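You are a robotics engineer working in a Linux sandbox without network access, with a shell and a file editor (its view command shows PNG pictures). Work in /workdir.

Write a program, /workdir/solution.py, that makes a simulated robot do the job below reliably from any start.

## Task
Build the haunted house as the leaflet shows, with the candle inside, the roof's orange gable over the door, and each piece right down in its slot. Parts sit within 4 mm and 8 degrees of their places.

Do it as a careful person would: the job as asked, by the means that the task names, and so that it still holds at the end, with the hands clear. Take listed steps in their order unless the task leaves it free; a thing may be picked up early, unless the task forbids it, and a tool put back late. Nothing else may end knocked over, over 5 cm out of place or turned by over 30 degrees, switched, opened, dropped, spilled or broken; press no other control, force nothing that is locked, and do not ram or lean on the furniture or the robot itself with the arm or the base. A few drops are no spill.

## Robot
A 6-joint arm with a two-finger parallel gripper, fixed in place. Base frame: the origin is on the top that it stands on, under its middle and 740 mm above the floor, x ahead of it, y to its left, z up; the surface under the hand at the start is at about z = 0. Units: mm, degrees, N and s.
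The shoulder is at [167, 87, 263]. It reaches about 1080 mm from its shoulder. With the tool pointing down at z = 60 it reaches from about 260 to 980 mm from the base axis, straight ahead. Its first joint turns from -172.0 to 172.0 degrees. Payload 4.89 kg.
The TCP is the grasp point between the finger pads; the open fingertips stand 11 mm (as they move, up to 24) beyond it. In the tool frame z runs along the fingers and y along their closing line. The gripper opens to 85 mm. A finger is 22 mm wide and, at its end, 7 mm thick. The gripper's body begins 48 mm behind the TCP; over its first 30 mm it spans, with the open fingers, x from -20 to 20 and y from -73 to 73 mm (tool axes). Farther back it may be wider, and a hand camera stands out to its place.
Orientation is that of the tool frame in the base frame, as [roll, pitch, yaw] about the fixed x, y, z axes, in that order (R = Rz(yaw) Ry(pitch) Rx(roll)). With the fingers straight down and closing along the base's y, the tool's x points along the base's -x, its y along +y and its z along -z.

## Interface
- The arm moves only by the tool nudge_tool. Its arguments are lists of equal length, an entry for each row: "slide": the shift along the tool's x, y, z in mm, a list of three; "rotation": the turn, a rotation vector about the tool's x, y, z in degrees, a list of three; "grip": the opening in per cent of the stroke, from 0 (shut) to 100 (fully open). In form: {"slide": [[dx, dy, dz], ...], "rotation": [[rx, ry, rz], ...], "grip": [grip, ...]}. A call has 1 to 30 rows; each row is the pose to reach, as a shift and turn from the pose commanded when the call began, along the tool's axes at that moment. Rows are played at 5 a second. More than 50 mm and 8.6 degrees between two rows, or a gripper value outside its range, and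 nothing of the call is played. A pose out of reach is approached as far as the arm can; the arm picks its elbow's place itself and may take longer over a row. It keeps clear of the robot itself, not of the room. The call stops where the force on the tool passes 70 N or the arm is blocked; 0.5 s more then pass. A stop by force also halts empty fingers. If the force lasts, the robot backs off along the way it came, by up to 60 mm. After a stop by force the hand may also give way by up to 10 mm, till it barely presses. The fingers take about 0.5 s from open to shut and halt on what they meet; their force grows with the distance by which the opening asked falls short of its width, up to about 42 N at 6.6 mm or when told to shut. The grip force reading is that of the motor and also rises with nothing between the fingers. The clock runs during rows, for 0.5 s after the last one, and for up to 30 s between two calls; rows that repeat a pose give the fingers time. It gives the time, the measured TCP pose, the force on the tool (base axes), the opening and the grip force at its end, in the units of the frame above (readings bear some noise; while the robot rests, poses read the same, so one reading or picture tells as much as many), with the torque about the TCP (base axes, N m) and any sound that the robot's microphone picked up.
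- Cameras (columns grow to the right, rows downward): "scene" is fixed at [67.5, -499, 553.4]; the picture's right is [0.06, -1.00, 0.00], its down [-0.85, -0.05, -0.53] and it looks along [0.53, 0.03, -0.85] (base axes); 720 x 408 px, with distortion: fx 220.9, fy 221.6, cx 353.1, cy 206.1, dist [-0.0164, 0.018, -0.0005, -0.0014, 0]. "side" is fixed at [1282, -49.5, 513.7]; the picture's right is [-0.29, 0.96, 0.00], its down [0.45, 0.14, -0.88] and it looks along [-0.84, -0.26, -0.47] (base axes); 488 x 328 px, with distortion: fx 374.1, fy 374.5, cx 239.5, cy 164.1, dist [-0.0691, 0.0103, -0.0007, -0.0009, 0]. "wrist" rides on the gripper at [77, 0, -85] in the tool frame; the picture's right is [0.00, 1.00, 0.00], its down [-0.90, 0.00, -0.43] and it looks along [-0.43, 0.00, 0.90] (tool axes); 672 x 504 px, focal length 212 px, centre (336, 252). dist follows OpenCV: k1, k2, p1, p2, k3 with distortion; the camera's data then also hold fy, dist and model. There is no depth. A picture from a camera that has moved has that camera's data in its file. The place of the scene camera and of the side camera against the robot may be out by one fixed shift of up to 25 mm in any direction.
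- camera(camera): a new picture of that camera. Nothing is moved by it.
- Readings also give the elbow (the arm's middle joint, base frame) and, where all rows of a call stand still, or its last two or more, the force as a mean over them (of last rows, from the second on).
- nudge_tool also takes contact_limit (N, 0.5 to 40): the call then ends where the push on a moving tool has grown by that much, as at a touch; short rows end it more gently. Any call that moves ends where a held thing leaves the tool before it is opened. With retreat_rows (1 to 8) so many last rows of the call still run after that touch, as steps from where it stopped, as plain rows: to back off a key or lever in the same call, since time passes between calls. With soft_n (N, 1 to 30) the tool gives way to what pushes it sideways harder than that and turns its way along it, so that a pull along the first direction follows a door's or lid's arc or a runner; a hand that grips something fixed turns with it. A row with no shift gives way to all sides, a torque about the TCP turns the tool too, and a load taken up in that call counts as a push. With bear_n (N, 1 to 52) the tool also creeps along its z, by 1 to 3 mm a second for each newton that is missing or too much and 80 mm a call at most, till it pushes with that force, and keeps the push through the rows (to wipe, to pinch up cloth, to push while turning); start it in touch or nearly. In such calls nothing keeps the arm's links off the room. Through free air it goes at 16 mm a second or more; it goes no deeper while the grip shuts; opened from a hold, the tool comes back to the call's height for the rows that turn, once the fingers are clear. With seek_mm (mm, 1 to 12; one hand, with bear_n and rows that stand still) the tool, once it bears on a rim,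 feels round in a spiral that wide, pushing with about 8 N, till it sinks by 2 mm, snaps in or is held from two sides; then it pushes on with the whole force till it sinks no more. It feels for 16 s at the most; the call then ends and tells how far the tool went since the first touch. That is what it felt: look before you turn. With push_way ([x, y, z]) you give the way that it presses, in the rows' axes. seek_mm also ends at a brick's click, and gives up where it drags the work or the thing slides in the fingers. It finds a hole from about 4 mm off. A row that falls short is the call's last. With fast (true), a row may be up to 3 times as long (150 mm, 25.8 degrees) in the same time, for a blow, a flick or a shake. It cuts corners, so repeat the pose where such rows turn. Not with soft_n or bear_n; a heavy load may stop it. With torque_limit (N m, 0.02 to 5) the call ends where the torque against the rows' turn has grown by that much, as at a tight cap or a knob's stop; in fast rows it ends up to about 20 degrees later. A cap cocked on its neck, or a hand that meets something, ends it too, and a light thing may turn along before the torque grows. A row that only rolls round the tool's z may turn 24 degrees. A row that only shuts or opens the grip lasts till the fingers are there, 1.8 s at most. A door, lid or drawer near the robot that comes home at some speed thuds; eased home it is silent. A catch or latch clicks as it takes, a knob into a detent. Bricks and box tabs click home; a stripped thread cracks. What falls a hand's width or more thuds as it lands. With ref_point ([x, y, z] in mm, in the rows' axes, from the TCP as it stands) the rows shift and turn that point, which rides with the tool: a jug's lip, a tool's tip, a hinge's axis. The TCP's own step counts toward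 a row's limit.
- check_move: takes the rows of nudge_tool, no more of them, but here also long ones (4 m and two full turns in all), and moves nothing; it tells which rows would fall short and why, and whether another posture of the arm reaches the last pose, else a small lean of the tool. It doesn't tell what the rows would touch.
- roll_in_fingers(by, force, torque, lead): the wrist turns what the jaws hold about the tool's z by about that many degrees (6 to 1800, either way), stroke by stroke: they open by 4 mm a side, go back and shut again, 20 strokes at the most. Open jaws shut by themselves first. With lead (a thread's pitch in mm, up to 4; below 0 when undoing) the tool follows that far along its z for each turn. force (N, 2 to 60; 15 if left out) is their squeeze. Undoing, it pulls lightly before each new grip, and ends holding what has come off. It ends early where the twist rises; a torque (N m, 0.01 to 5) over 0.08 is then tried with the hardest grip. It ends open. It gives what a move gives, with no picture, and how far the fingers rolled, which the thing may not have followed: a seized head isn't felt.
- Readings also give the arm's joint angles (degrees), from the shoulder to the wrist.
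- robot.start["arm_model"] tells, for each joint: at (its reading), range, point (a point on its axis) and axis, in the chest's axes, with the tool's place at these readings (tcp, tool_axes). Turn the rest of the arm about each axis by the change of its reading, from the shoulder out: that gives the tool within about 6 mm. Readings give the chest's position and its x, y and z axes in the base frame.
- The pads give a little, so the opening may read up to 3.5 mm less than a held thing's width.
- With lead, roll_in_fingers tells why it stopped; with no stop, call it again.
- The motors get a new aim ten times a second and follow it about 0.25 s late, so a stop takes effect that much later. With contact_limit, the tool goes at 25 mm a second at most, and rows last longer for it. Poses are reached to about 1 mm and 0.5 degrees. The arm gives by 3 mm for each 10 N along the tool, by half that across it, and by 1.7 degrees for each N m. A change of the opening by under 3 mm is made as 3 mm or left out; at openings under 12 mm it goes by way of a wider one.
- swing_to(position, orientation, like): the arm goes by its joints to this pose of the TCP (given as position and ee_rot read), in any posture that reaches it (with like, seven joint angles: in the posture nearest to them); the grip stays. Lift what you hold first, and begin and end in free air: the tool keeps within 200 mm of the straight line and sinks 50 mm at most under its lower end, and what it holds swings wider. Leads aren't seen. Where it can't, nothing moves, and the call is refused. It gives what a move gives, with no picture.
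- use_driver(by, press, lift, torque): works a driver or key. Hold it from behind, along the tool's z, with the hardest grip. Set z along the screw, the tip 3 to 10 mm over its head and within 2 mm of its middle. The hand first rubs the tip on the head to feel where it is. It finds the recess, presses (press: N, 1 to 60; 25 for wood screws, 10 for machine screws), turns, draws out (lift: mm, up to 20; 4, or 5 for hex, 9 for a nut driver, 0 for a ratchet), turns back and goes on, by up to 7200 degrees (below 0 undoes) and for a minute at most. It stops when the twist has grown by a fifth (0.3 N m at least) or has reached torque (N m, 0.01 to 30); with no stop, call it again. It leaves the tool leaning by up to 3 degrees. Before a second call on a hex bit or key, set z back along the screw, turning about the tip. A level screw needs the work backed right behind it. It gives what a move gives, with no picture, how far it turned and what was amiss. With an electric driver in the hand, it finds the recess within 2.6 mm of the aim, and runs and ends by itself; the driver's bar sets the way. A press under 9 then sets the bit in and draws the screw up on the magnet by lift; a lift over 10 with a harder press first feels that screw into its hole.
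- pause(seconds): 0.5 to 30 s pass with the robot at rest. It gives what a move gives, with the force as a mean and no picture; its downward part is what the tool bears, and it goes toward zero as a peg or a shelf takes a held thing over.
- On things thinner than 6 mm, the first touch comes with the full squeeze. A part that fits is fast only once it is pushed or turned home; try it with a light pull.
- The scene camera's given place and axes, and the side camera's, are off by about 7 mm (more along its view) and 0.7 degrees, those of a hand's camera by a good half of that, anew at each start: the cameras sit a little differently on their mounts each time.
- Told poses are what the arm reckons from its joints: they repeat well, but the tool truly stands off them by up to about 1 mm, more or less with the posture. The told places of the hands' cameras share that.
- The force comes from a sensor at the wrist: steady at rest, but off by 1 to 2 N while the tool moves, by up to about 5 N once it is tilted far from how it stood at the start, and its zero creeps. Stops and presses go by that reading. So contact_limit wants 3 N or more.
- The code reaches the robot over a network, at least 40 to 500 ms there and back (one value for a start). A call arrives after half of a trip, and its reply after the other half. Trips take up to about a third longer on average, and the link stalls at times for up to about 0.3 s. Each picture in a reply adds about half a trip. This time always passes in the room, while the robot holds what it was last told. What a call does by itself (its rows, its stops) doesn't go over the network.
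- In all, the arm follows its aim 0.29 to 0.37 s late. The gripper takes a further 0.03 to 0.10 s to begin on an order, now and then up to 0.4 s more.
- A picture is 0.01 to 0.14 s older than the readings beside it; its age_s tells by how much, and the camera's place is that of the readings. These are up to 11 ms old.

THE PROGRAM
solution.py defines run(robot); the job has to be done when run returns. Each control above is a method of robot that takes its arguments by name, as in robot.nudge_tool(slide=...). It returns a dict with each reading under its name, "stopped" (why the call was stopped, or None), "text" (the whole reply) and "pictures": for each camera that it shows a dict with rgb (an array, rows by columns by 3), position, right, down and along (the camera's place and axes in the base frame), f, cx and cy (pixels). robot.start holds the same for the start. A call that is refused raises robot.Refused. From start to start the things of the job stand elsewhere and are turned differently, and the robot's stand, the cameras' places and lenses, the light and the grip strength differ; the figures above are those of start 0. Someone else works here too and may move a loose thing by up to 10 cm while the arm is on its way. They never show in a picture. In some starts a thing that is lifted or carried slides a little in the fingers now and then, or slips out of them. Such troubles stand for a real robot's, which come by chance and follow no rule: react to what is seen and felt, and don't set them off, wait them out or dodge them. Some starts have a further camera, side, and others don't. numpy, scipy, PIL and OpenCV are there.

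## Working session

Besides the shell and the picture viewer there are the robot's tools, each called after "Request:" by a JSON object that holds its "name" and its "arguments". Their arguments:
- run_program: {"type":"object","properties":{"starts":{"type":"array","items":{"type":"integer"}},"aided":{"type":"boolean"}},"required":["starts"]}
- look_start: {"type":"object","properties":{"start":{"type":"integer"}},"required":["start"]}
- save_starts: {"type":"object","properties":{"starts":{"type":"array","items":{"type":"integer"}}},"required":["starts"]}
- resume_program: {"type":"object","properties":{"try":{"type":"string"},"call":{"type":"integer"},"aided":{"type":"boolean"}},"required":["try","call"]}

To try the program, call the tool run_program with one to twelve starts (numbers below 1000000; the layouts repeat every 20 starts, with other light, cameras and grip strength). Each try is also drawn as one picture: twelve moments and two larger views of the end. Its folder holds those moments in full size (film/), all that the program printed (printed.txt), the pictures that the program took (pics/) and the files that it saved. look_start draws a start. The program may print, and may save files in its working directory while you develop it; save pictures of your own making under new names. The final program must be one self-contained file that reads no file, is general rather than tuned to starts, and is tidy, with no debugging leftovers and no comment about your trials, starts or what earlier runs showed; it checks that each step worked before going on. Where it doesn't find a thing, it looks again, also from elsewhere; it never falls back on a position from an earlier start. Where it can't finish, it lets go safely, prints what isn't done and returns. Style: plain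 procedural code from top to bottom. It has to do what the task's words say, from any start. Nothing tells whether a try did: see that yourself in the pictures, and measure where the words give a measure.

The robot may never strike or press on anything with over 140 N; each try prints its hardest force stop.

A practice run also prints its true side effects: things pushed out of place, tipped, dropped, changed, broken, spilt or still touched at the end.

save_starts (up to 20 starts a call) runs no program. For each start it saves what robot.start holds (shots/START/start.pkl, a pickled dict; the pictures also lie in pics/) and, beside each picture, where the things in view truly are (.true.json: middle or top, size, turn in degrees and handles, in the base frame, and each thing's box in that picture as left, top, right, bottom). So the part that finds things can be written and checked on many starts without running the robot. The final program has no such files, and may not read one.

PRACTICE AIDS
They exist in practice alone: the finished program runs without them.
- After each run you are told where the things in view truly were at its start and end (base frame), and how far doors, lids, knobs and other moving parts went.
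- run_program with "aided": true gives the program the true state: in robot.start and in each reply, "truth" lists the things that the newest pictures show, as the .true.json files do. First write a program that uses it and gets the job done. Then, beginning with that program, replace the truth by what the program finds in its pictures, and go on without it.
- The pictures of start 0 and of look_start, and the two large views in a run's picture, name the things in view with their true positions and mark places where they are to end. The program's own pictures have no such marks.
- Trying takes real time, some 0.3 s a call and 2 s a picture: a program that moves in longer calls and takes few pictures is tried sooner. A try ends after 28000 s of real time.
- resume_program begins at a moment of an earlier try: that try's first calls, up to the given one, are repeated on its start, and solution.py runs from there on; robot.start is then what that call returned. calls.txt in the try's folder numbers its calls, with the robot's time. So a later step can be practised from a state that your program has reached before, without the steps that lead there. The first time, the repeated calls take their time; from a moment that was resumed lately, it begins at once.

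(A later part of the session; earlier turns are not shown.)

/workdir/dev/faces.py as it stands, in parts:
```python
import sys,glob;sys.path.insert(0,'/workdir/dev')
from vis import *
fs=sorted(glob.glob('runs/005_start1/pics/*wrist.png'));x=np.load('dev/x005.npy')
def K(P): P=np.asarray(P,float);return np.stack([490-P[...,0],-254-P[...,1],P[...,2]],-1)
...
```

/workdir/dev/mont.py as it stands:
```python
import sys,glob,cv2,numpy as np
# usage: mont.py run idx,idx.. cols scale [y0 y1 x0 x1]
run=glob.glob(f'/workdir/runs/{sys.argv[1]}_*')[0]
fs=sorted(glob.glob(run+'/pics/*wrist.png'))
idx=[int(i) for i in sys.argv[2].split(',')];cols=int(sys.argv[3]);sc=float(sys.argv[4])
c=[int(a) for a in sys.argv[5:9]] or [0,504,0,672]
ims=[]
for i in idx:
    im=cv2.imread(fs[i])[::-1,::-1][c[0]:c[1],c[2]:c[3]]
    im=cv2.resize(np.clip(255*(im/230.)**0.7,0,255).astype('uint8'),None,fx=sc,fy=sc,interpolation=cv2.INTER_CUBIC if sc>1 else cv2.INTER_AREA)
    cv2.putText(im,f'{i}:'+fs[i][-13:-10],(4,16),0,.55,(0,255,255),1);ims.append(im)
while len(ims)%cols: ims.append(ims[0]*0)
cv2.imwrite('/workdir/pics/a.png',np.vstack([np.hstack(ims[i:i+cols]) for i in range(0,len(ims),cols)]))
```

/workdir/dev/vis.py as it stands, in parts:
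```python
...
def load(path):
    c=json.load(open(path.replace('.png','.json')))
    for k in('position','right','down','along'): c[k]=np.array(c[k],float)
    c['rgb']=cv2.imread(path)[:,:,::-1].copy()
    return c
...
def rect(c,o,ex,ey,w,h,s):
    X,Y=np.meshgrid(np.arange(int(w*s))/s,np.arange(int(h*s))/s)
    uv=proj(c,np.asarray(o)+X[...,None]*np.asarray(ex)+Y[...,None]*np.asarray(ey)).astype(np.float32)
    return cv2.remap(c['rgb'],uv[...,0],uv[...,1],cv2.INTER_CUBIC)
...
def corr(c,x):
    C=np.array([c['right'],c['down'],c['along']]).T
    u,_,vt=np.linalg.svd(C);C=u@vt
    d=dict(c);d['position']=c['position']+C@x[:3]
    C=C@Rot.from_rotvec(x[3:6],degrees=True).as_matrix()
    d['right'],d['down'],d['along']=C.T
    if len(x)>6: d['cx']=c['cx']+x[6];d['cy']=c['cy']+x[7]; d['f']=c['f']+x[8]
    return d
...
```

```bash
cd /workdir; python3 dev/mont.py 008 7,8,9,10,11,12,13,16 4 2 230 430 215 465; cp pics/a.png pics/b.png
cat > dev/f2.py <<'E'
import sys,glob;sys.path.insert(0,'/workdir/dev')
from vis import *
fs=sorted(glob.glob('runs/005_start1/pics/*wrist.png'));x=np.load('dev/x005.npy')
def K(P): P=np.asarray(P,float);return np.stack([490-P[...,0],-254-P[...,1],P[...,2]],-1)
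def top(i,X,Y,Z,w,h,s=5):
    im=rect(corr(load(fs[i]),x),K([X-w/2,Y+h/2,Z]),[-1,0,0],[0,1,0],w,h,s)
    im=np.clip(255*(im/160.)**0.7,0,255).astype('uint8')
    for a in range(-int(w/20)*10,int(w/2),10): u=int((a+w/2)*s);cv2.line(im,(u,0),(u,8),(255,0,0));cv2.putText(im,str(a),(u-8,20),0,.35,(255,0,0))
    for a in range(-int(h/20)*10,int(h/2),10): v=int((h/2-a)*s);cv2.line(im,(0,v),(8,v),(255,0,0));cv2.putText(im,str(a),(9,v+4),0,.35,(255,0,0))
    return im
im=np.hstack([top(6,235,105,98,50,130),top(7,235,105,98,50,130),top(11,235,105,98,50,130),top(6,235,105,9,160,130),top(20,-270,-85,52,70,130)])[:,:,::-1]
b=cv2.imread('pics/b.png')
cv2.imwrite('pics/a.png',np.vstack([b,np.pad(im,((0,0),(0,b.shape[1]-im.shape[1]),(0,0)))]))
E
python3 dev/f2.py
```

```text
(no output)
```

View /workdir/pics/a.png

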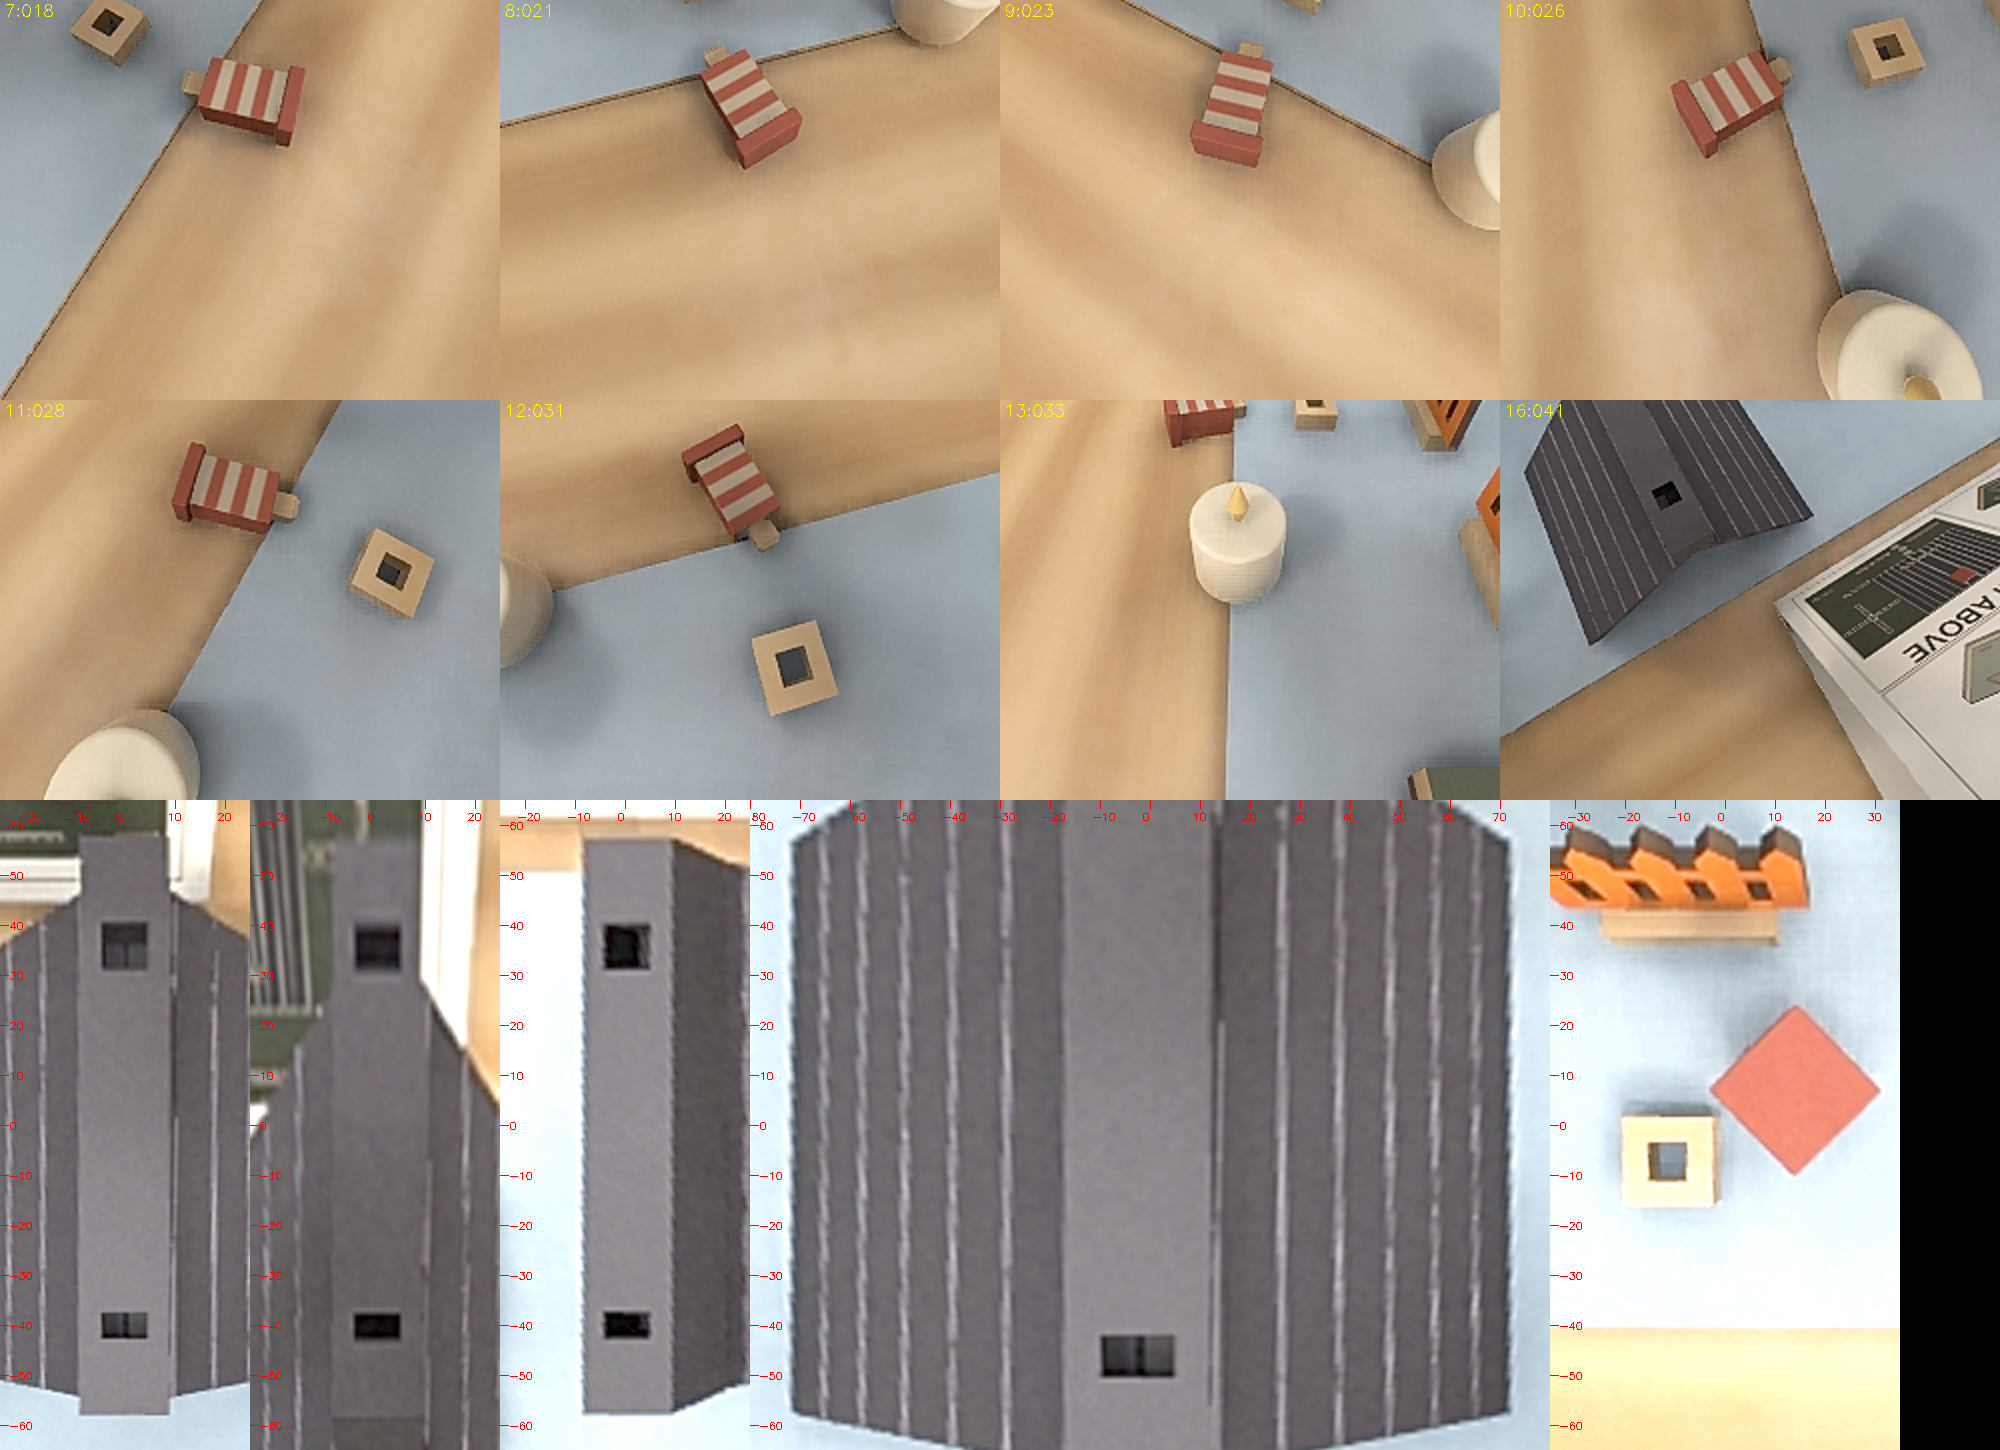

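```bash
cd /workdir; cat > dev/aided.py <<'E'
import numpy as np
from scipy.spatial.transform import Rotation as Rot
class A: pass
def Rz(a): return Rot.from_euler('z',a,degrees=True).as_matrix()
def toolR(yaw,tilt=0): return Rz(yaw)@np.diag([1.,-1,-1])@Rot.from_euler('y',tilt,degrees=True).as_matrix()
def pose(r): return np.array(r['position'],float), Rot.from_euler('xyz', r['ee_rot'], degrees=True).as_matrix()
def brief(r): return 'p=%s F=%s T=%s w=%.1f g=%.1f stop=%s'%(r['position'],r['wrist_force'],r['ft_torque'],r['gripper_width'],r['grip_force'],r['stopped'])
def branch(p,yaw):
    j1=np.degrees(np.arctan2(p[1],p[0]-60)-np.arcsin(min(1,133/np.hypot(p[0]-60,p[1]))))
    return 180+j1+((yaw-j1)%360-180)
def go(robot,pts,w=None,step=45,**kw):
    if w is not None: A.w=w
    rows=[];p,y,t=A.p,A.yaw,A.tilt
    for q,y2,t2 in pts:
        q=np.array(q,float);y2=y if y2 is None else y2;t2=t if t2 is None else t2
        n=int(max(1,np.ceil(np.linalg.norm(q-p)/step),np.ceil(np.hypot(y2-y,t2-t)/8)))
        rows+=[(p+(q-p)*k,y+(y2-y)*k,t+(t2-t)*k) for k in np.arange(1,n+1)/n]
        p,y,t=q,y2,t2
    rows.append(rows[-1])
    for i in range(0,len(rows),30):
        ch=rows[i:i+30]
        r=robot.nudge_tool(slide=[list(A.R.T@(q-A.p)) for q,_,_ in ch],rotation=[list(Rot.from_matrix(A.R.T@toolR(a,b)).as_rotvec(degrees=True)) for _,a,b in ch],grip=[A.w/.85]*len(ch),**kw)
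        A.p,A.yaw,A.tilt=ch[-1];A.R=toolR(A.yaw,A.tilt);A.r=r
        q,Q=pose(r)
        if r['stopped'] or np.linalg.norm(q-A.p)>3:
            if not kw: print('   !! short',A.p.round(1),brief(r),r['joint angles'])
            A.p,A.R=q,Q;break
    if 'sound' in r['text'] or 'heard' in r['text']: print('   SOUND',[l for l in r['text'].split('\n') if 'sound' in l or 'heard' in l])
    if not kw and not r['stopped']:
        A.p=A.p+.4*(q-A.p);A.R=A.R@Rot.from_rotvec(.4*Rot.from_matrix(A.R.T@Q).as_rotvec()).as_matrix()
    return r
def grip(robot,w):
    A.w=w;A.r=robot.nudge_tool(slide=[[0,0,0]],rotation=[[0,0,0]],grip=[w/.85]);return A.r
def truth(robot,name,near=None,cam='wrist'):
    T=[t for t in robot.camera(camera=cam)['truth'] if t['name']==name]
    if not T: return truth(robot,name,near,'scene') if cam=='wrist' else None
    if near is not None: T.sort(key=lambda t:np.linalg.norm(np.array(t['centre'])-near))
    return T[0]
def up(z): return (np.array([A.p[0],A.p[1],max(z,A.p[2])]),None,None)
def at(p,z): return np.array([p[0],p[1],z])
def transfer(robot,name,p,yaw,w,q,yaw2,depth,zc,zt,tilt=0):
    yaw=branch(p,yaw);yaw2=branch(q,yaw2)
    go(robot,[up(zt),(at(p,zt),yaw,tilt),(p+[0,0,45],None,None)],w+20)
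    t0=truth(robot,name,p)
    go(robot,[(p,None,None)],step=20)
    r=grip(robot,0);p1=np.array(r['position']);print(name,'grip',brief(r))
    r=go(robot,[(p+[0,0,16],None,None)],step=6)
    if r['stopped'] or abs(r['gripper_width']-w)>3: print('  lift',brief(r))
    r=go(robot,[up(zc),(at(q,zc),yaw2,tilt),(q+[0,0,depth+22],None,None)])
    if r['stopped'] or abs(r['gripper_width']-w)>3:
        print('  LOST',brief(r),r['text'][:300],truth(robot,name,p));return False
    t=truth(robot,name,q)
    if t and t0:
        d=Rz(-yaw2)@(np.array(t['centre'])-r['position'])-Rz(-yaw)@(np.array(t0['centre'])-p1)
        print('  in hand',d.round(1),t['tilt'],'SLID' if np.abs(d).max()>2.2 or t['tilt']>1 else '')
    go(robot,[(q+[0,0,depth+12],None,None)],step=20)
    r=go(robot,[(q+[0,0,-3],None,None)],step=4,contact_limit=5)
    print('  gap %.1f'%(r['position'][2]-q[2]),(np.array(r['position'])-q).round(1),brief(r))
    if r['position'][2]-q[2]>2:
        r=robot.nudge_tool(slide=[[0,0,0]]*2,rotation=[[0,0,0]]*2,grip=[0,0],bear_n=10,seek_mm=3);A.p,A.R=pose(r)
        print('  SEEK',(A.p-q).round(1),brief(r))
    grip(robot,w+14)
    go(robot,[(A.p+[0,0,40],None,None)],step=20)
    return True
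def run(robot):
    A.p,A.R=pose(robot.start);A.yaw=180;A.tilt=0;A.w=85
    T={t['name']:t for t in robot.start['truth']}
    pl=T['house plinth'];k=pl['yaw'];o=at(pl['centre'],0)
    B=lambda x,y,z:o+Rz(k)@[x,y,z]
    def P(x,y,z):
        t=truth(robot,'house plinth');return at(t['centre'],0)+Rz(t['yaw'])@[x,y,z]
    go(robot,[up(320),(B(-150,-80,320),branch(o,k-90),0)])
    c=truth(robot,'flameless candle');p=np.array(c['centre'],float)
    if not transfer(robot,'flameless candle',p+[0,0,12],k,36,P(-40,25,50),k,12,110,200):return
    for name,p,q,dy,dep,zc in(('door wall',(-215,135,135),(-40,-13,141),0,12,240),('window wall',(-360,135,135),(-40,63,141),0,12,240),
        ('side wall',(-215,50,72),(-83,25,90),-90,85,215),('side wall',(-360,50,72),(3,25,90),-90,85,260)):
        if not transfer(robot,name,B(*p),k,5,P(*q),k+dy,dep,zc,230):return
    go(robot,[up(280)]);go(robot,[(B(200,60,280),None,None)])
    c=truth(robot,'house roof')
    if not transfer(robot,'house roof',at(c['centre'],103.5),c['yaw']-90,18,P(-40,25,183),k-90,25,290,280):return
    if not transfer(robot,'wooden bat',B(205,-40,52),k,5,P(-40,-15,211),k,9,250,250):return
    go(robot,[up(280)]);go(robot,[(B(-250,-80,280),None,None)])
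    c=truth(robot,'chimney')
    if c['tilt']<5:
        a=(c['yaw']-k+90)%180-90
        if not transfer(robot,'chimney',at(c['centre'],c['centre'][2]+27),k+a-90,25,P(-40,61,218),k-90,9,290,290):return
    for name,p,q,y1,y2,w,dep,zc,tl in(('tree trunk',(375,130,75),(79,35,81),0,0,5,12,215,0),('tree crown',(375,40,118),(79,35,136),0,-90,5,72,250,0),
        ('gravestone',(-375,-30,50),(100,-66,56),0,0,5,12,290,0),('wooden ghost',(296,-40,64),(56,-34,70),0,0,5,12,200,0),
        ('picket fence',(-190,-30,56),(8,-68,62),-90,-90,60,12,290,0),('picket fence',(-285,-30,56),(-88,-68,62),-90,-90,60,12,130,0)):
        if not transfer(robot,name,B(*p),k+y1,w,P(*q),k+y2,dep,zc,270,tl):return
    go(robot,[up(280),(B(0,-120,280),None,None)])
    robot.camera(camera='wrist')
E
cp dev/aided.py solution.py
```

```text
(no output)
```

Request:
{"name": "run_program", "arguments": {"starts": [1], "aided": true}}

```text
start 1: the program ran to its end; ended at 284 s after 149 calls; force stops 0; side effects: none; picture: runs/009_start1/film.png
truly, at the start (base frame, mm): house plinth middle [490.0, -254.0, 15.0], turned -180.0 degrees; door wall middle [705.0, -389.0, 80.0], turned 180.0 degrees; window wall middle [850.0, -389.0, 80.0], turned -180.0 degrees; side wall middle [705.0, -304.0, 45.0], turned 180.0 degrees; side wall middle [850.0, -304.0, 45.0], turned 180.0 degrees; flameless candle middle [563.0, -127.0, 32.0], turned 112.0 degrees; house roof middle [255.0, -359.0, 52.0], turned 180.0 degrees; chimney middle [746.0, -176.0, 29.0], turned -136.0 degrees; wooden bat middle [285.0, -214.0, 33.0], turned 180.0 degrees; tree trunk middle [115.0, -384.0, 55.0], turned 180.0 degrees; tree crown middle [115.0, -294.0, 68.0], turned -180.0 degrees; picket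 fence middle [680.0, -224.0, 33.0], turned 180.0 degrees; picket fence middle [775.0, -224.0, 33.0], turned 180.0 degrees; gravestone middle [865.0, -224.0, 33.0], turned 180.0 degrees; wooden ghost middle [190.0, -214.0, 40.0], turned 180.0 degrees; house board middle [490.0, -274.0, 9.0], turned 180.0 degrees
truly, at the end (base frame, mm): house plinth middle [489.0, -255.0, 15.0], turned 180.0 degrees; door wall middle [529.0, -242.0, 86.0], turned -180.0 degrees; window wall middle [529.0, -318.0, 86.0], turned -180.0 degrees; side wall middle [572.0, -280.0, 63.0], turned 90.0 degrees; side wall middle [486.0, -281.0, 63.0], turned 90.0 degrees; flameless candle middle [530.0, -280.0, 38.0], turned 112.0 degrees; house roof middle [529.0, -280.0, 130.0], turned -180.0 degrees; chimney middle [529.0, -316.0, 189.0], turned -180.0 degrees; wooden bat middle [529.0, -240.0, 191.0], turned 180.0 degrees; tree trunk middle [410.0, -290.0, 61.0], turned 180.0 degrees; tree crown middle [410.0, -289.0, 86.0], turned 90.0 degrees; picket fence middle [680.0, -224.0, 33.0], turned -180.0 degrees; picket fence middle [775.0, -224.0, 33.0], turned -180.0 degrees; gravestone middle [389.0, -189.0, 39.0], turned 180.0 degrees; wooden ghost middle [190.0, -214.0, 40.0], turned -180.0 degrees; house board middle [490.0, -274.0, 9.0], turned -180.0 degrees
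 commanded pose now lies on the row's line, as far along as the tool got
tree trunk grip p=[114.9, -384.5, 75.4] F=[-0.6, -0.4, 0.2] T=[0.05, -0.11, 0.01] w=4.9 g=25.7 stop=None
  in hand [0.3 0.7 0.3] 0 
  gap 0.5 [ 0.2 -0.5  0.5] p=[410.2, -290.5, 81.5] F=[-0.1, 0.3, 1.1] T=[-0.04, -0.05, 0.01] w=4.9 g=26.0 stop=stopped in row 8: the force on the tool changed by as much as was asked; the commanded pose now lies on the row's line, as far along as the tool got
tree crown grip p=[115.4, -294.2, 118.1] F=[-0.7, -0.2, 0.4] T=[0.0, -0.13, 0.0] w=4.9 g=26.0 stop=None
  in hand [ 0.1 -0.1  0.9] 0 
  gap -0.2 [ 0.4  0.  -0.2] p=[410.4, -290.0, 135.8] F=[-0.1, -0.2, 0.9] T=[-0.01, -0.07, 0.05] w=4.9 g=25.9 stop=stopped in row 23: the force on the tool changed by as much as was asked; the commanded pose now lies on the row's line, as far along as the tool got
gravestone grip p=[865.1, -224.4, 49.8] F=[-0.2, 0.3, 0.7] T=[-0.04, -0.08, 0.01] w=4.9 g=25.0 stop=None
  in hand [0.3 0.3 0.5] 0 
  gap -0.2 [ 0.1  0.  -0.2] p=[389.1, -189.0, 55.8] F=[-0.3, -0.2, 0.6] T=[0.04, -0.07, 0.02] w=4.9 g=25.6 stop=stopped in row 8: the force on the tool changed by as much as was asked; the commanded pose now lies on the row's line, as far along as the tool got
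   !! short [ 194. -214.  109.] p=[193.9, -213.5, 124.3] F=[-0.5, 0.1, 0.5] T=[-0.03, -0.11, 0.01] w=24.8 g=0.0 stop=None [-89.9, -19.4, 0.0, 158.9, 139.5, 90.1, -89.9]
   !! short [ 194. -214.   64.] p=[193.9, -213.8, 123.3] F=[-0.3, 0.2, 0.4] T=[-0.03, -0.07, 0.01] w=24.8 g=0.0 stop=None [-89.9, -19.2, 0.0, 159.0, 139.9, 90.1, -89.9]
wooden ghost grip p=[193.9, -213.8, 123.2] F=[-0.4, -0.1, 0.5] T=[0.01, -0.09, 0.01] w=0.0 g=22.3 stop=None
   !! short [ 194. -214.   80.] p=[193.9, -213.8, 123.3] F=[-0.3, 0.1, 0.5] T=[0.0, -0.07, 0.03] w=0.0 g=22.6 stop=None [-89.9, -19.2, 0.0, 159.0, 139.9, 90.1, -89.9]
  lift p=[193.9, -213.8, 123.3] F=[-0.3, 0.1, 0.5] T=[0.0, -0.07, 0.03] w=0.0 g=22.6 stop=None
  LOST p=[433.2, -220.8, 104.7] F=[-0.5, -0.2, 0.3] T=[0.01, -0.11, 0.02] w=0.0 g=22.7 stop=None time: 283.7
position: [433.2, -220.8, 104.7]
ee_rot: [179.9, 0.4, 180.0]
wrist_force: [-0.5, -0.2, 0.3]
ft_torque: [0.01, -0.11, 0.02]
gripper_width: 0.0
grip_force: 22.7
joint angles: [-48.8, 13.5, 0.0, 133.8, 147.4, 89.6, -48.8]
elbow: [131.2, -69.9, 675.9]
joints allow a turn about the tool's z o {'name': 'wooden ghost', 'centre': [190.0, -214.0, 40.0], 'size': [42.0, 5.0, 67.0], 'yaw': -180.0, 'tilt': 0, 'foot_top_z': [7.0, 74.0]}
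```

```bash
cd /workdir; sed 's/stop=stopped in row.*/STOP/' runs/009_start1/printed.txt | grep -v grip | cut -c1-150 | head -24
```

```text
  in hand [ 0.2 -0.   0.4] 0 
  gap -0.3 [ 0.3  0.1 -0.3] p=[530.3, -278.9, 49.7] F=[-0.1, -0.1, 0.3] T=[-0.06, -0.02, 0.0] w=35.6 g=28.0 STOP
  in hand [ 0.2 -0.4 -0.4] 0 
  gap 0.4 [ 0.1 -0.3  0.4] p=[530.1, -241.3, 141.4] F=[-0.6, -0.1, 0.3] T=[-0.01, -0.1, 0.02] w=4.9 g=25.4 STOP
  in hand [ -0.6  -1.  -16.3] 0 SLID
  gap 16.0 [-0.2 -1.1 16. ] p=[529.8, -318.1, 157.0] F=[-0.2, 0.2, 1.4] T=[0.02, -0.11, -0.01] w=5.1 g=25.2 STOP
  SEEK [-0.8 -1.3 15.7] p=[529.2, -318.3, 156.7] F=[3.3, -0.8, 6.1] T=[-0.07, -0.1, 0.38] w=5.1 g=26.0 stop=None
   !! short [ 529.2 -318.3  196.7] p=[527.5, -317.2, 193.2] F=[-0.3, 0.1, -1.0] T=[-0.02, -0.07, -0.01] w=18.9 g=0.0 stop=None [-47.9, 18.3, 0.0, 107.
  in hand [-0.1  0.3 -0.1] 0 
  gap 0.5 [ 0.6 -0.3  0.5] p=[572.6, -280.3, 90.5] F=[-0.7, -0.2, 1.0] T=[-0.07, -0.06, 0.01] w=4.9 g=25.3 STOP
  in hand [ 0.6 -0.1  0.3] 0 
  gap 0.1 [ 0.  -0.7  0.1] p=[486.0, -280.7, 90.1] F=[-0.6, 0.2, 0.5] T=[-0.09, -0.12, 0.01] w=4.9 g=25.3 STOP
  in hand [ 0.6 -0.1  0.5] 0 
  gap -1.0 [ 0.5 -0.6 -1. ] p=[529.5, -280.6, 182.0] F=[-1.6, 0.0, 2.9] T=[-0.01, -0.04, 0.04] w=18.1 g=27.7 stop=None
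  in hand [ 0.4 -0.9 -0.5] 0 
  gap -0.3 [ 0.3  0.1 -0.3] p=[529.3, -239.9, 210.7] F=[-0.3, 0.1, 1.0] T=[-0.05, -0.09, 0.03] w=4.9 g=25.8 STOP
  in hand [ 0.9 -0.3 -1.8] 1 
  gap 0.9 [-0.2  0.1  0.9] p=[528.8, -315.9, 218.9] F=[-0.4, 0.2, 1.1] T=[-0.05, -0.08, 0.02] w=24.8 g=28.1 STOP
  in hand [0.3 0.7 0.3] 0 
  gap 0.5 [ 0.2 -0.5  0.5] p=[410.2, -290.5, 81.5] F=[-0.1, 0.3, 1.1] T=[-0.04, -0.05, 0.01] w=4.9 g=26.0 STOP
  in hand [ 0.1 -0.1  0.9] 0 
  gap -0.2 [ 0.4  0.  -0.2] p=[410.4, -290.0, 135.8] F=[-0.1, -0.2, 0.9] T=[-0.01, -0.07, 0.05] w=4.9 g=25.9 STOP
  in hand [0.3 0.3 0.5] 0 
  gap -0.2 [ 0.1  0.  -0.2] p=[389.1, -189.0, 55.8] F=[-0.3, -0.2, 0.6] T=[0.04, -0.07, 0.02] w=4.9 g=25.6 STOP
```

View /workdir/runs/009_start1/film.png

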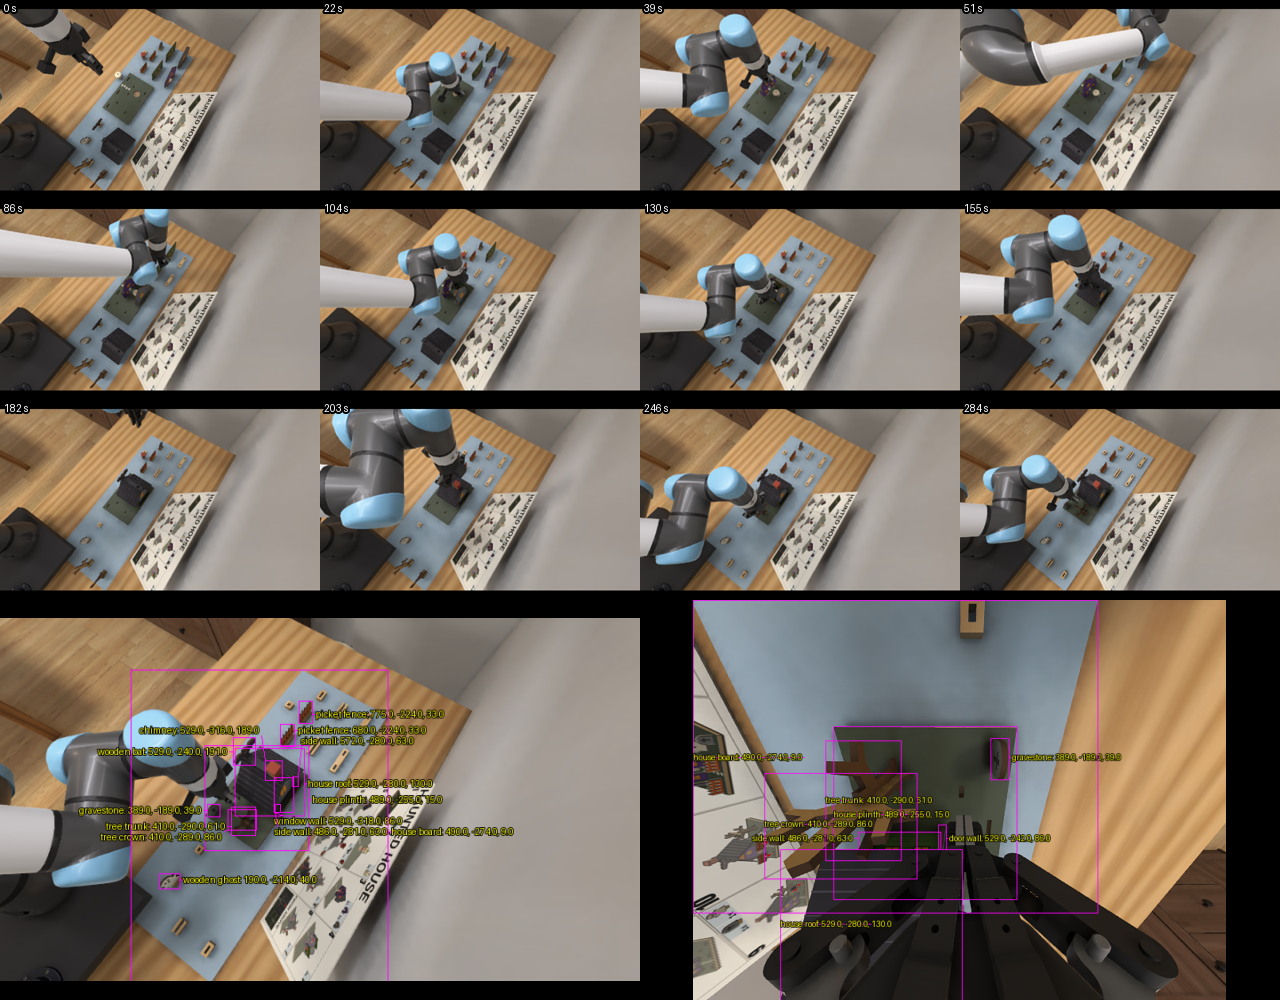

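```bash
cd /workdir; cp dev/aided.py solution.py; cat >> solution.py <<'E'
def chk(robot,pts):
    r=robot.check_move(slide=[list(A.R.T@(q-A.p)) for q,_,_ in pts],rotation=[list(Rot.from_matrix(A.R.T@toolR(a,b)).as_rotvec(degrees=True)) for _,a,b in pts],grip=[30]*len(pts))
    return r
def run(robot):
    A.p,A.R=pose(robot.start);A.yaw=180;A.tilt=0;A.w=85
    T={t['name']:t for t in robot.start['truth']}
    pl=T['house plinth'];k=pl['yaw'];o=at(pl['centre'],0)
    B=lambda x,y,z:o+Rz(k)@[x,y,z]
    go(robot,[up(320),(B(220,40,300),branch(o,k-90),0)],30)
    first=1
    for nm,p in (('ghost',B(300,-40,64)),('crown',B(375,40,118)),('bat',B(205,-40,52))):
      for dy in(0,-180,-90,90):
        for tl in((0,15,30,45,-15,-30) if nm=='ghost' else (0,)):
            y=branch(p,k+dy)
            r=chk(robot,[(at(p,250),(y+A.yaw)/2,0),(at(p,250),y,tl),(p,y,tl)])
            if first: print(r);first=0
            print(nm,dy,tl,round(y),r['text'][:200].replace('\n',' '))
E
```

```text
(no output)
```

Request:
{"name": "run_program", "arguments": {"starts": [1,12], "aided": true}}

```text
start 1: the program ran to its end; ended at 14 s after 33 calls; force stops 0; side effects: none; picture: runs/010_start1/film.png
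truly, at the start (base frame, mm): house plinth middle [490.0, -254.0, 15.0], turned -180.0 degrees; door wall middle [705.0, -389.0, 80.0], turned 180.0 degrees; window wall middle [850.0, -389.0, 80.0], turned -180.0 degrees; side wall middle [705.0, -304.0, 45.0], turned 180.0 degrees; side wall middle [850.0, -304.0, 45.0], turned 180.0 degrees; flameless candle middle [563.0, -127.0, 32.0], turned 112.0 degrees; house roof middle [255.0, -359.0, 52.0], turned 180.0 degrees; chimney middle [746.0, -176.0, 29.0], turned -136.0 degrees; wooden bat middle [285.0, -214.0, 33.0], turned 180.0 degrees; tree trunk middle [115.0, -384.0, 55.0], turned 180.0 degrees; tree crown middle [115.0, -294.0, 68.0], turned -180.0 degrees; picket fence middle [680.0, -224.0, 33.0], turned 180.0 degrees; picket fence middle [775.0, -224.0, 33.0], turned 180.0 degrees; gravestone middle [865.0, -224.0, 33.0], turned 180.0 degrees; wooden ghost middle [190.0, -214.0, 40.0], turned 180.0 degrees; house board middle [490.0, -274.0, 9.0], turned 180.0 degrees
truly, at the end (base frame, mm): house plinth middle [490.0, -254.0, 15.0], turned -180.0 degrees; door wall middle [705.0, -389.0, 80.0], turned 180.0 degrees; window wall middle [850.0, -389.0, 80.0], turned -180.0 degrees; side wall middle [705.0, -304.0, 45.0], turned 180.0 degrees; side wall middle [850.0, -304.0, 45.0], turned 180.0 degrees; flameless candle middle [563.0, -127.0, 32.0], turned 112.0 degrees; house roof middle [255.0, -359.0, 52.0], turned 180.0 degrees; chimney middle [746.0, -176.0, 29.0], turned -136.0 degrees; wooden bat middle [285.0, -214.0, 33.0], turned 180.0 degrees; tree trunk middle [115.0, -384.0, 55.0], turned 180.0 degrees; tree crown middle [115.0, -294.0, 68.0], turned -180.0 degrees; picket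 fence middle [680.0, -224.0, 33.0], turned 180.0 degrees; picket fence middle [775.0, -224.0, 33.0], turned 180.0 degrees; gravestone middle [865.0, -224.0, 33.0], turned 180.0 degrees; wooden ghost middle [190.0, -214.0, 40.0], turned 180.0 degrees; haunted house leaflet middle [441.0, -547.0, 133.0], turned 180.0 degrees
eaches the last pose from here; it does with the tool turned by [0.0, 14.0, 4.0
ghost -90 30 90 would fall short: row 3 (row 3: the arm would meet the robot's body; short by 16.0 mm and 0.0 degrees; no clear posture reaches the last pose from here; it does with the tool turned by [0.0, 13.0, 8.0
ghost -90 45 90 every row is in reach
ghost -90 -15 90 would fall short: row 3 (row 3: the arm would meet the robot's body; short by 138.0 mm and 0.0 degrees; no clear posture reaches the last pose from here; it does with the tool turned by [0.0, 29.0, -8
ghost -90 -30 90 would fall short: row 2, 3 (row 2: the arm would meet the robot's body; short by 0.0 mm and 6.0 degrees; no clear posture reaches the last pose from here; it does with the tool turned by [21.0, 18.0, 
ghost 90 0 -90 would fall short: row 2, 3 (row 2: joint 6 at its end (1 is at the shoulder); short by 1.0 mm and 5.0 degrees; no clear posture reaches the last pose from here; it does with the tool turned by [-21.0,
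ghost 90 15 -90 would fall short: row 2, 3 (row 2: joint 6 at its end (1 is at the shoulder); short by 1.0 mm and 5.0 degrees; no clear posture reaches the last pose from here; it does with the tool turned by [-21.0,
ghost 90 30 -90 would fall short: row 2, 3 (row 2: the arm would meet the robot's body; short by 0.0 mm and 31.0 degrees; no clear posture reaches the last pose from here; it does with the tool turned by [21.0, 18.0,
ghost 90 45 -90 would fall short: row 2, 3 (row 2: the arm would meet the robot's body; short by 0.0 mm and 57.0 degrees; no clear posture reaches the last pose from here; it does with the tool turned by [-21.0, 15.0
ghost 90 -15 -90 would fall short: row 2, 3 (row 2: joint 6 at its end (1 is at the shoulder); short by 1.0 mm and 6.0 degrees; no clear posture reaches the last pose from here; it does with the tool turned by [-21.0,
ghost 90 -30 -90 would fall short: row 2, 3 (row 2: joint 6 at its end (1 is at the shoulder); short by 2.0 mm and 6.0 degrees; no clear posture reaches the last pose from here; it does with the tool turned by [0.0, 1
crown 0 0 180 every row is in reach
crown -180 0 0 every row is in reach
crown -90 0 90 every row is in reach
crown 90 0 -90 would fall short: row 2, 3 (row 2: joint 6 at its end (1 is at the shoulder); short by 2.0 mm and 20.0 degrees; another posture of the arm reaches the last pose)
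bat 0 0 180 every row is in reach
bat -180 0 0 every row is in reach
bat -90 0 90 every row is in reach
bat 90 0 270 every row is in reach

start 12: the program ran to its end; ended at 16 s after 33 calls; force stops 0; side effects: none; picture: runs/010_start12/film.png
truly, at the start (base frame, mm): house plinth middle [455.0, 25.0, 15.0], turned -135.0 degrees; door wall middle [703.0, 82.0, 80.0], turned -135.0 degrees; window wall middle [805.0, 184.0, 80.0], turned -135.0 degrees; side wall middle [643.0, 142.0, 45.0], turned -135.0 degrees; side wall middle [745.0, 245.0, 45.0], turned -135.0 degrees; flameless candle middle [439.0, 222.0, 30.0], turned 178.0 degrees; house roof middle [343.0, -224.0, 52.0], turned -45.0 degrees; chimney middle [632.0, 312.0, 29.0], turned 107.0 degrees; wooden bat middle [282.0, -91.0, 33.0], turned -135.0 degrees; tree trunk middle [282.0, -332.0, 55.0], turned -135.0 degrees; tree crown middle [218.0, -268.0, 68.0], turned -135.0 degrees; picket fence middle [569.0, 181.0, 33.0], turned -135.0 degrees; picket fence middle [636.0, 248.0, 33.0], turned -135.0 degrees; gravestone middle [699.0, 312.0, 33.0], turned -135.0 degrees; wooden ghost middle [215.0, -158.0, 40.0], turned -135.0 degrees; haunted house leaflet middle [660.0, -180.0, 133.0], turned -135.0 degrees
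truly, at the end (base frame, mm): house plinth middle [455.0, 25.0, 15.0], turned -135.0 degrees; door wall middle [703.0, 82.0, 80.0], turned -135.0 degrees; window wall middle [805.0, 184.0, 80.0], turned -135.0 degrees; side wall middle [643.0, 142.0, 45.0], turned -135.0 degrees; side wall middle [745.0, 245.0, 45.0], turned -135.0 degrees; flameless candle middle [439.0, 222.0, 30.0], turned 178.0 degrees; house roof middle [343.0, -224.0, 52.0], turned -45.0 degrees; chimney middle [632.0, 312.0, 29.0], turned 107.0 degrees; wooden bat middle [282.0, -91.0, 33.0], turned -135.0 degrees; tree trunk middle [282.0, -332.0, 55.0], turned -135.0 degrees; tree crown middle [218.0, -268.0, 68.0], turned -135.0 degrees; picket fence middle [569.0, 181.0, 33.0], turned -135.0 degrees; picket fence middle [636.0, 248.0, 33.0], turned -135.0 degrees; gravestone middle [699.0, 312.0, 33.0], turned -135.0 degrees; wooden ghost middle [215.0, -158.0, 40.0], turned -135.0 degrees; house board middle [470.0, 11.0, 9.0], turned -135.0 degrees
he arm would meet the robot's body; short by 92.0 mm and 0.0 degrees; another posture of the arm reaches the last pose)
ghost -90 15 135 every row is in reach
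ghost -90 30 135 every row is in reach
ghost -90 45 135 every row is in reach
ghost -90 -15 135 would fall short: row 3 (row 3: the arm would meet the robot's body; short by 186.0 mm and 2.0 degrees; no clear posture reaches the last pose from here; it does with the tool turned by [0.0, 15.0, -3
ghost -90 -30 135 would fall short: row 2, 3 (row 2: the arm would meet the robot's body; short by 0.0 mm and 18.0 degrees; no clear posture reaches the last pose from here; it does with the tool turned by [2.0, 28.0, 
ghost 90 0 -45 would fall short: row 2, 3 (row 2: joint 6 at its end (1 is at the shoulder); short by 1.0 mm and 42.0 degrees; another posture of the arm reaches the last pose)
ghost 90 15 -45 would fall short: row 2, 3 (row 2: joint 6 at its end (1 is at the shoulder); short by 2.0 mm and 48.0 degrees; no clear posture reaches the last pose from here; it does with the tool turned by [0.0, 
ghost 90 30 -45 would fall short: row 2, 3 (row 2: the arm would meet the robot's body; short by 0.0 mm and 93.0 degrees; no clear posture reaches the last pose from here; it does with the tool turned by [2.0, 28.0, 
ghost 90 45 -45 would fall short: row 2, 3 (row 2: the arm would meet the robot's body; short by 0.0 mm and 118.0 degrees; no clear posture reaches the last pose from here)
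ghost 90 -15 -45 every row is in reach
ghost 90 -30 -45 every row is in reach
crown 0 0 225 every row is in reach
crown -180 0 45 every row is in reach
crown -90 0 135 every row is in reach
crown 90 0 -45 would fall short: row 2, 3 (row 2: joint 6 at its end (1 is at the shoulder); short by 2.0 mm and 44.0 degrees; another posture of the arm reaches the last pose)
bat 0 0 225 would fall short: row 3 (row 3: the arm would meet the robot's body; short by 87.0 mm and 0.0 degrees; another posture of the arm reaches the last pose)
bat -180 0 45 would fall short: row 3 (row 3: the arm would meet the robot's body; short by 87.0 mm and 0.0 degrees; another posture of the arm reaches the last pose)
bat -90 0 135 would fall short: row 3 (row 3: the arm would meet the robot's body; short by 87.0 mm and 0.0 degrees; another posture of the arm reaches the last pose)
bat 90 0 -45 would fall short: row 2, 3 (row 2: joint 6 at its end (1 is at the shoulder); short by 1.0 mm and 15.0 degrees; another posture of the arm reaches the last pose)
```

```bash
cd /workdir; head -12 runs/010_start1/printed.txt | cut -c1-600;  for r in 010 011; do grep -E '^(ghost|crown|bat)' runs/${r}_*/printed.txt | cut -c1-110; done
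```

```text
{'stopped': None, 'text': "would fall short: row 3 (row 3: the arm would meet the robot's body; short by 61.0 mm and 0.0 degrees; no clear posture reaches the last pose from here; it does with the tool turned by [-15.0, 0.0, 0.0] degrees about the base axes)", 'would fall short': "row 3 (row 3: the arm would meet the robot's body; short by 61.0 mm and 0.0 degrees; no clear posture reaches the last pose from here; it does with the tool turned by [-15.0, 0.0, 0.0] degrees about the base axes)", 'truth': [{'name': 'house plinth', 'centre': [490.0, -254.0, 15.0], 'size': [250.0, 170.0, 18.0], 'yaw
ghost 0 0 180 would fall short: row 3 (row 3: the arm would meet the robot's body; short by 61.0 mm and 0.0 degrees; no clear posture reaches the last pose from here; it does with the tool turned by [-15.0, 0.0, 0.
ghost 0 15 180 every row is in reach
ghost 0 30 180 every row is in reach
ghost 0 45 180 every row is in reach
ghost 0 -15 180 would fall short: row 3 (row 3: the arm would meet the robot's body; short by 89.0 mm and 0.0 degrees; another posture of the arm reaches the last pose)
ghost 0 -30 180 would fall short: row 2, 3 (row 2: the arm would meet the robot's body; short by 0.0 mm and 11.0 degrees; no clear posture reaches the last pose from here; it does with the tool turned by [0.0, 15.0, 
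ghost -180 0 0 would fall short: row 3 (row 3: the arm would meet the robot's body; short by 61.0 mm and 0.0 degrees; no clear posture reaches the last pose from here; it does with the tool turned by [15.0, 0.0, 0.0
ghost -180 15 0 would fall short: row 3 (row 3: the arm would meet the robot's body; short by 89.0 mm and 0.0 degrees; another posture of the arm reaches the last pose)
ghost -180 30 0 would fall short: row 2, 3 (row 2: the arm would meet the robot's body; short by 0.0 mm and 4.0 degrees; no clear posture reaches the last pose from here; it does with the tool turned by [0.0, 15.0, 0
ghost -180 45 0 would fall short: row 2, 3 (row 2: the arm would meet the robot's body; short by 0.0 mm and 19.0 degrees; no clear posture reaches the last pose from here; it does with the tool turned by [0.0, 30.0, 
ghost -180 -15 0 every row is in reach
runs/010_start1/printed.txt:ghost 0 0 180 would fall short: row 3 (row 3: the arm would meet the robot's body;
runs/010_start1/printed.txt:ghost 0 15 180 every row is in reach
runs/010_start1/printed.txt:ghost 0 30 180 every row is in reach
runs/010_start1/printed.txt:ghost 0 45 180 every row is in reach
runs/010_start1/printed.txt:ghost 0 -15 180 would fall short: row 3 (row 3: the arm would meet the robot's bod
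runs/010_start1/printed.txt:ghost 0 -30 180 would fall short: row 2, 3 (row 2: the arm would meet the robot's 
runs/010_start1/printed.txt:ghost -180 0 0 would fall short: row 3 (row 3: the arm would meet the robot's body
runs/010_start1/printed.txt:ghost -180 15 0 would fall short: row 3 (row 3: the arm would meet the robot's bod
runs/010_start1/printed.txt:ghost -180 30 0 would fall short: row 2, 3 (row 2: the arm would meet the robot's 
runs/010_start1/printed.txt:ghost -180 45 0 would fall short: row 2, 3 (row 2: the arm would meet the robot's 
runs/010_start1/printed.txt:ghost -180 -15 0 every row is in reach
runs/010_start1/printed.txt:ghost -180 -30 0 every row is in reach
runs/010_start1/printed.txt:ghost -90 0 90 would fall short: row 3 (row 3: the arm would meet the robot's body
runs/010_start1/printed.txt:ghost -90 15 90 would fall short: row 3 (row 3: the arm would meet the robot's bod
runs/010_start1/printed.txt:ghost -90 30 90 would fall short: row 3 (row 3: the arm would meet the robot's bod
runs/010_start1/printed.txt:ghost -90 45 90 every row is in reach
runs/010_start1/printed.txt:ghost -90 -15 90 would fall short: row 3 (row 3: the arm would meet the robot's bo
runs/010_start1/printed.txt:ghost -90 -30 90 would fall short: row 2, 3 (row 2: the arm would meet the robot's
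runs/010_start1/printed.txt:ghost 90 0 -90 would fall short: row 2, 3 (row 2: joint 6 at its end (1 is at the 
runs/010_start1/printed.txt:ghost 90 15 -90 would fall short: row 2, 3 (row 2: joint 6 at its end (1 is at the
runs/010_start1/printed.txt:ghost 90 30 -90 would fall short: row 2, 3 (row 2: the arm would meet the robot's 
runs/010_start1/printed.txt:ghost 90 45 -90 would fall short: row 2, 3 (row 2: the arm would meet the robot's 
runs/010_start1/printed.txt:ghost 90 -15 -90 would fall short: row 2, 3 (row 2: joint 6 at its end (1 is at th
runs/010_start1/printed.txt:ghost 90 -30 -90 would fall short: row 2, 3 (row 2: joint 6 at its end (1 is at th
runs/010_start1/printed.txt:crown 0 0 180 every row is in reach
runs/010_start1/printed.txt:crown -180 0 0 every row is in reach
runs/010_start1/printed.txt:crown -90 0 90 every row is in reach
runs/010_start1/printed.txt:crown 90 0 -90 would fall short: row 2, 3 (row 2: joint 6 at its end (1 is at the 
runs/010_start1/printed.txt:bat 0 0 180 every row is in reach
runs/010_start1/printed.txt:bat -180 0 0 every row is in reach
runs/010_start1/printed.txt:bat -90 0 90 every row is in reach
runs/010_start1/printed.txt:bat 90 0 270 every row is in reach
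runs/010_start12/printed.txt:ghost 0 0 225 would fall short: row 3 (row 3: the arm would meet the robot's body
runs/010_start12/printed.txt:ghost 0 15 225 would fall short: row 3 (row 3: the arm would meet the robot's bod
runs/010_start12/printed.txt:ghost 0 30 225 would fall short: row 3 (row 3: the arm would meet the robot's bod
runs/010_start12/printed.txt:ghost 0 45 225 would fall short: row 3 (row 3: the arm would meet the robot's bod
runs/010_start12/printed.txt:ghost 0 -15 225 would fall short: row 3 (row 3: the arm would meet the robot's bo
runs/010_start12/printed.txt:ghost 0 -30 225 would fall short: row 2, 3 (row 2: the arm would meet the robot's
runs/010_start12/printed.txt:ghost -180 0 45 would fall short: row 3 (row 3: the arm would meet the robot's bo
runs/010_start12/printed.txt:ghost -180 15 45 would fall short: row 3 (row 3: the arm would meet the robot's b
runs/010_start12/printed.txt:ghost -180 30 45 would fall short: row 3 (row 3: the arm would meet the robot's b
runs/010_start12/printed.txt:ghost -180 45 45 would fall short: row 2, 3 (row 2: the arm would meet the robot'
runs/010_start12/printed.txt:ghost -180 -15 45 would fall short: row 3 (row 3: the arm would meet the robot's 
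runs/010_start12/printed.txt:ghost -180 -30 45 would fall short: row 3 (row 3: the arm would meet the robot's 
runs/010_start12/printed.txt:ghost -90 0 135 would fall short: row 3 (row 3: the arm would meet the robot's bo
runs/010_start12/printed.txt:ghost -90 15 135 every row is in reach
runs/010_start12/printed.txt:ghost -90 30 135 every row is in reach
runs/010_start12/printed.txt:ghost -90 45 135 every row is in reach
runs/010_start12/printed.txt:ghost -90 -15 135 would fall short: row 3 (row 3: the arm would meet the robot's 
runs/010_start12/printed.txt:ghost -90 -30 135 would fall short: row 2, 3 (row 2: the arm would meet the robot
runs/010_start12/printed.txt:ghost 90 0 -45 would fall short: row 2, 3 (row 2: joint 6 at its end (1 is at the
runs/010_start12/printed.txt:ghost 90 15 -45 would fall short: row 2, 3 (row 2: joint 6 at its end (1 is at th
runs/010_start12/printed.txt:ghost 90 30 -45 would fall short: row 2, 3 (row 2: the arm would meet the robot's
runs/010_start12/printed.txt:ghost 90 45 -45 would fall short: row 2, 3 (row 2: the arm would meet the robot's
runs/010_start12/printed.txt:ghost 90 -15 -45 every row is in reach
runs/010_start12/printed.txt:ghost 90 -30 -45 every row is in reach
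runs/010_start12/printed.txt:crown 0 0 225 every row is in reach
runs/010_start12/printed.txt:crown -180 0 45 every row is in reach
runs/010_start12/printed.txt:crown -90 0 135 every row is in reach
runs/010_start12/printed.txt:crown 90 0 -45 would fall short: row 2, 3 (row 2: joint 6 at its end (1 is at the
runs/010_start12/printed.txt:bat 0 0 225 would fall short: row 3 (row 3: the arm would meet the robot's body; 
runs/010_start12/printed.txt:bat -180 0 45 would fall short: row 3 (row 3: the arm would meet the robot's body
runs/010_start12/printed.txt:bat -90 0 135 would fall short: row 3 (row 3: the arm would meet the robot's body
runs/010_start12/printed.txt:bat 90 0 -45 would fall short: row 2, 3 (row 2: joint 6 at its end (1 is at the sgrep: runs/011_*/printed.txt: No such file or directory
```

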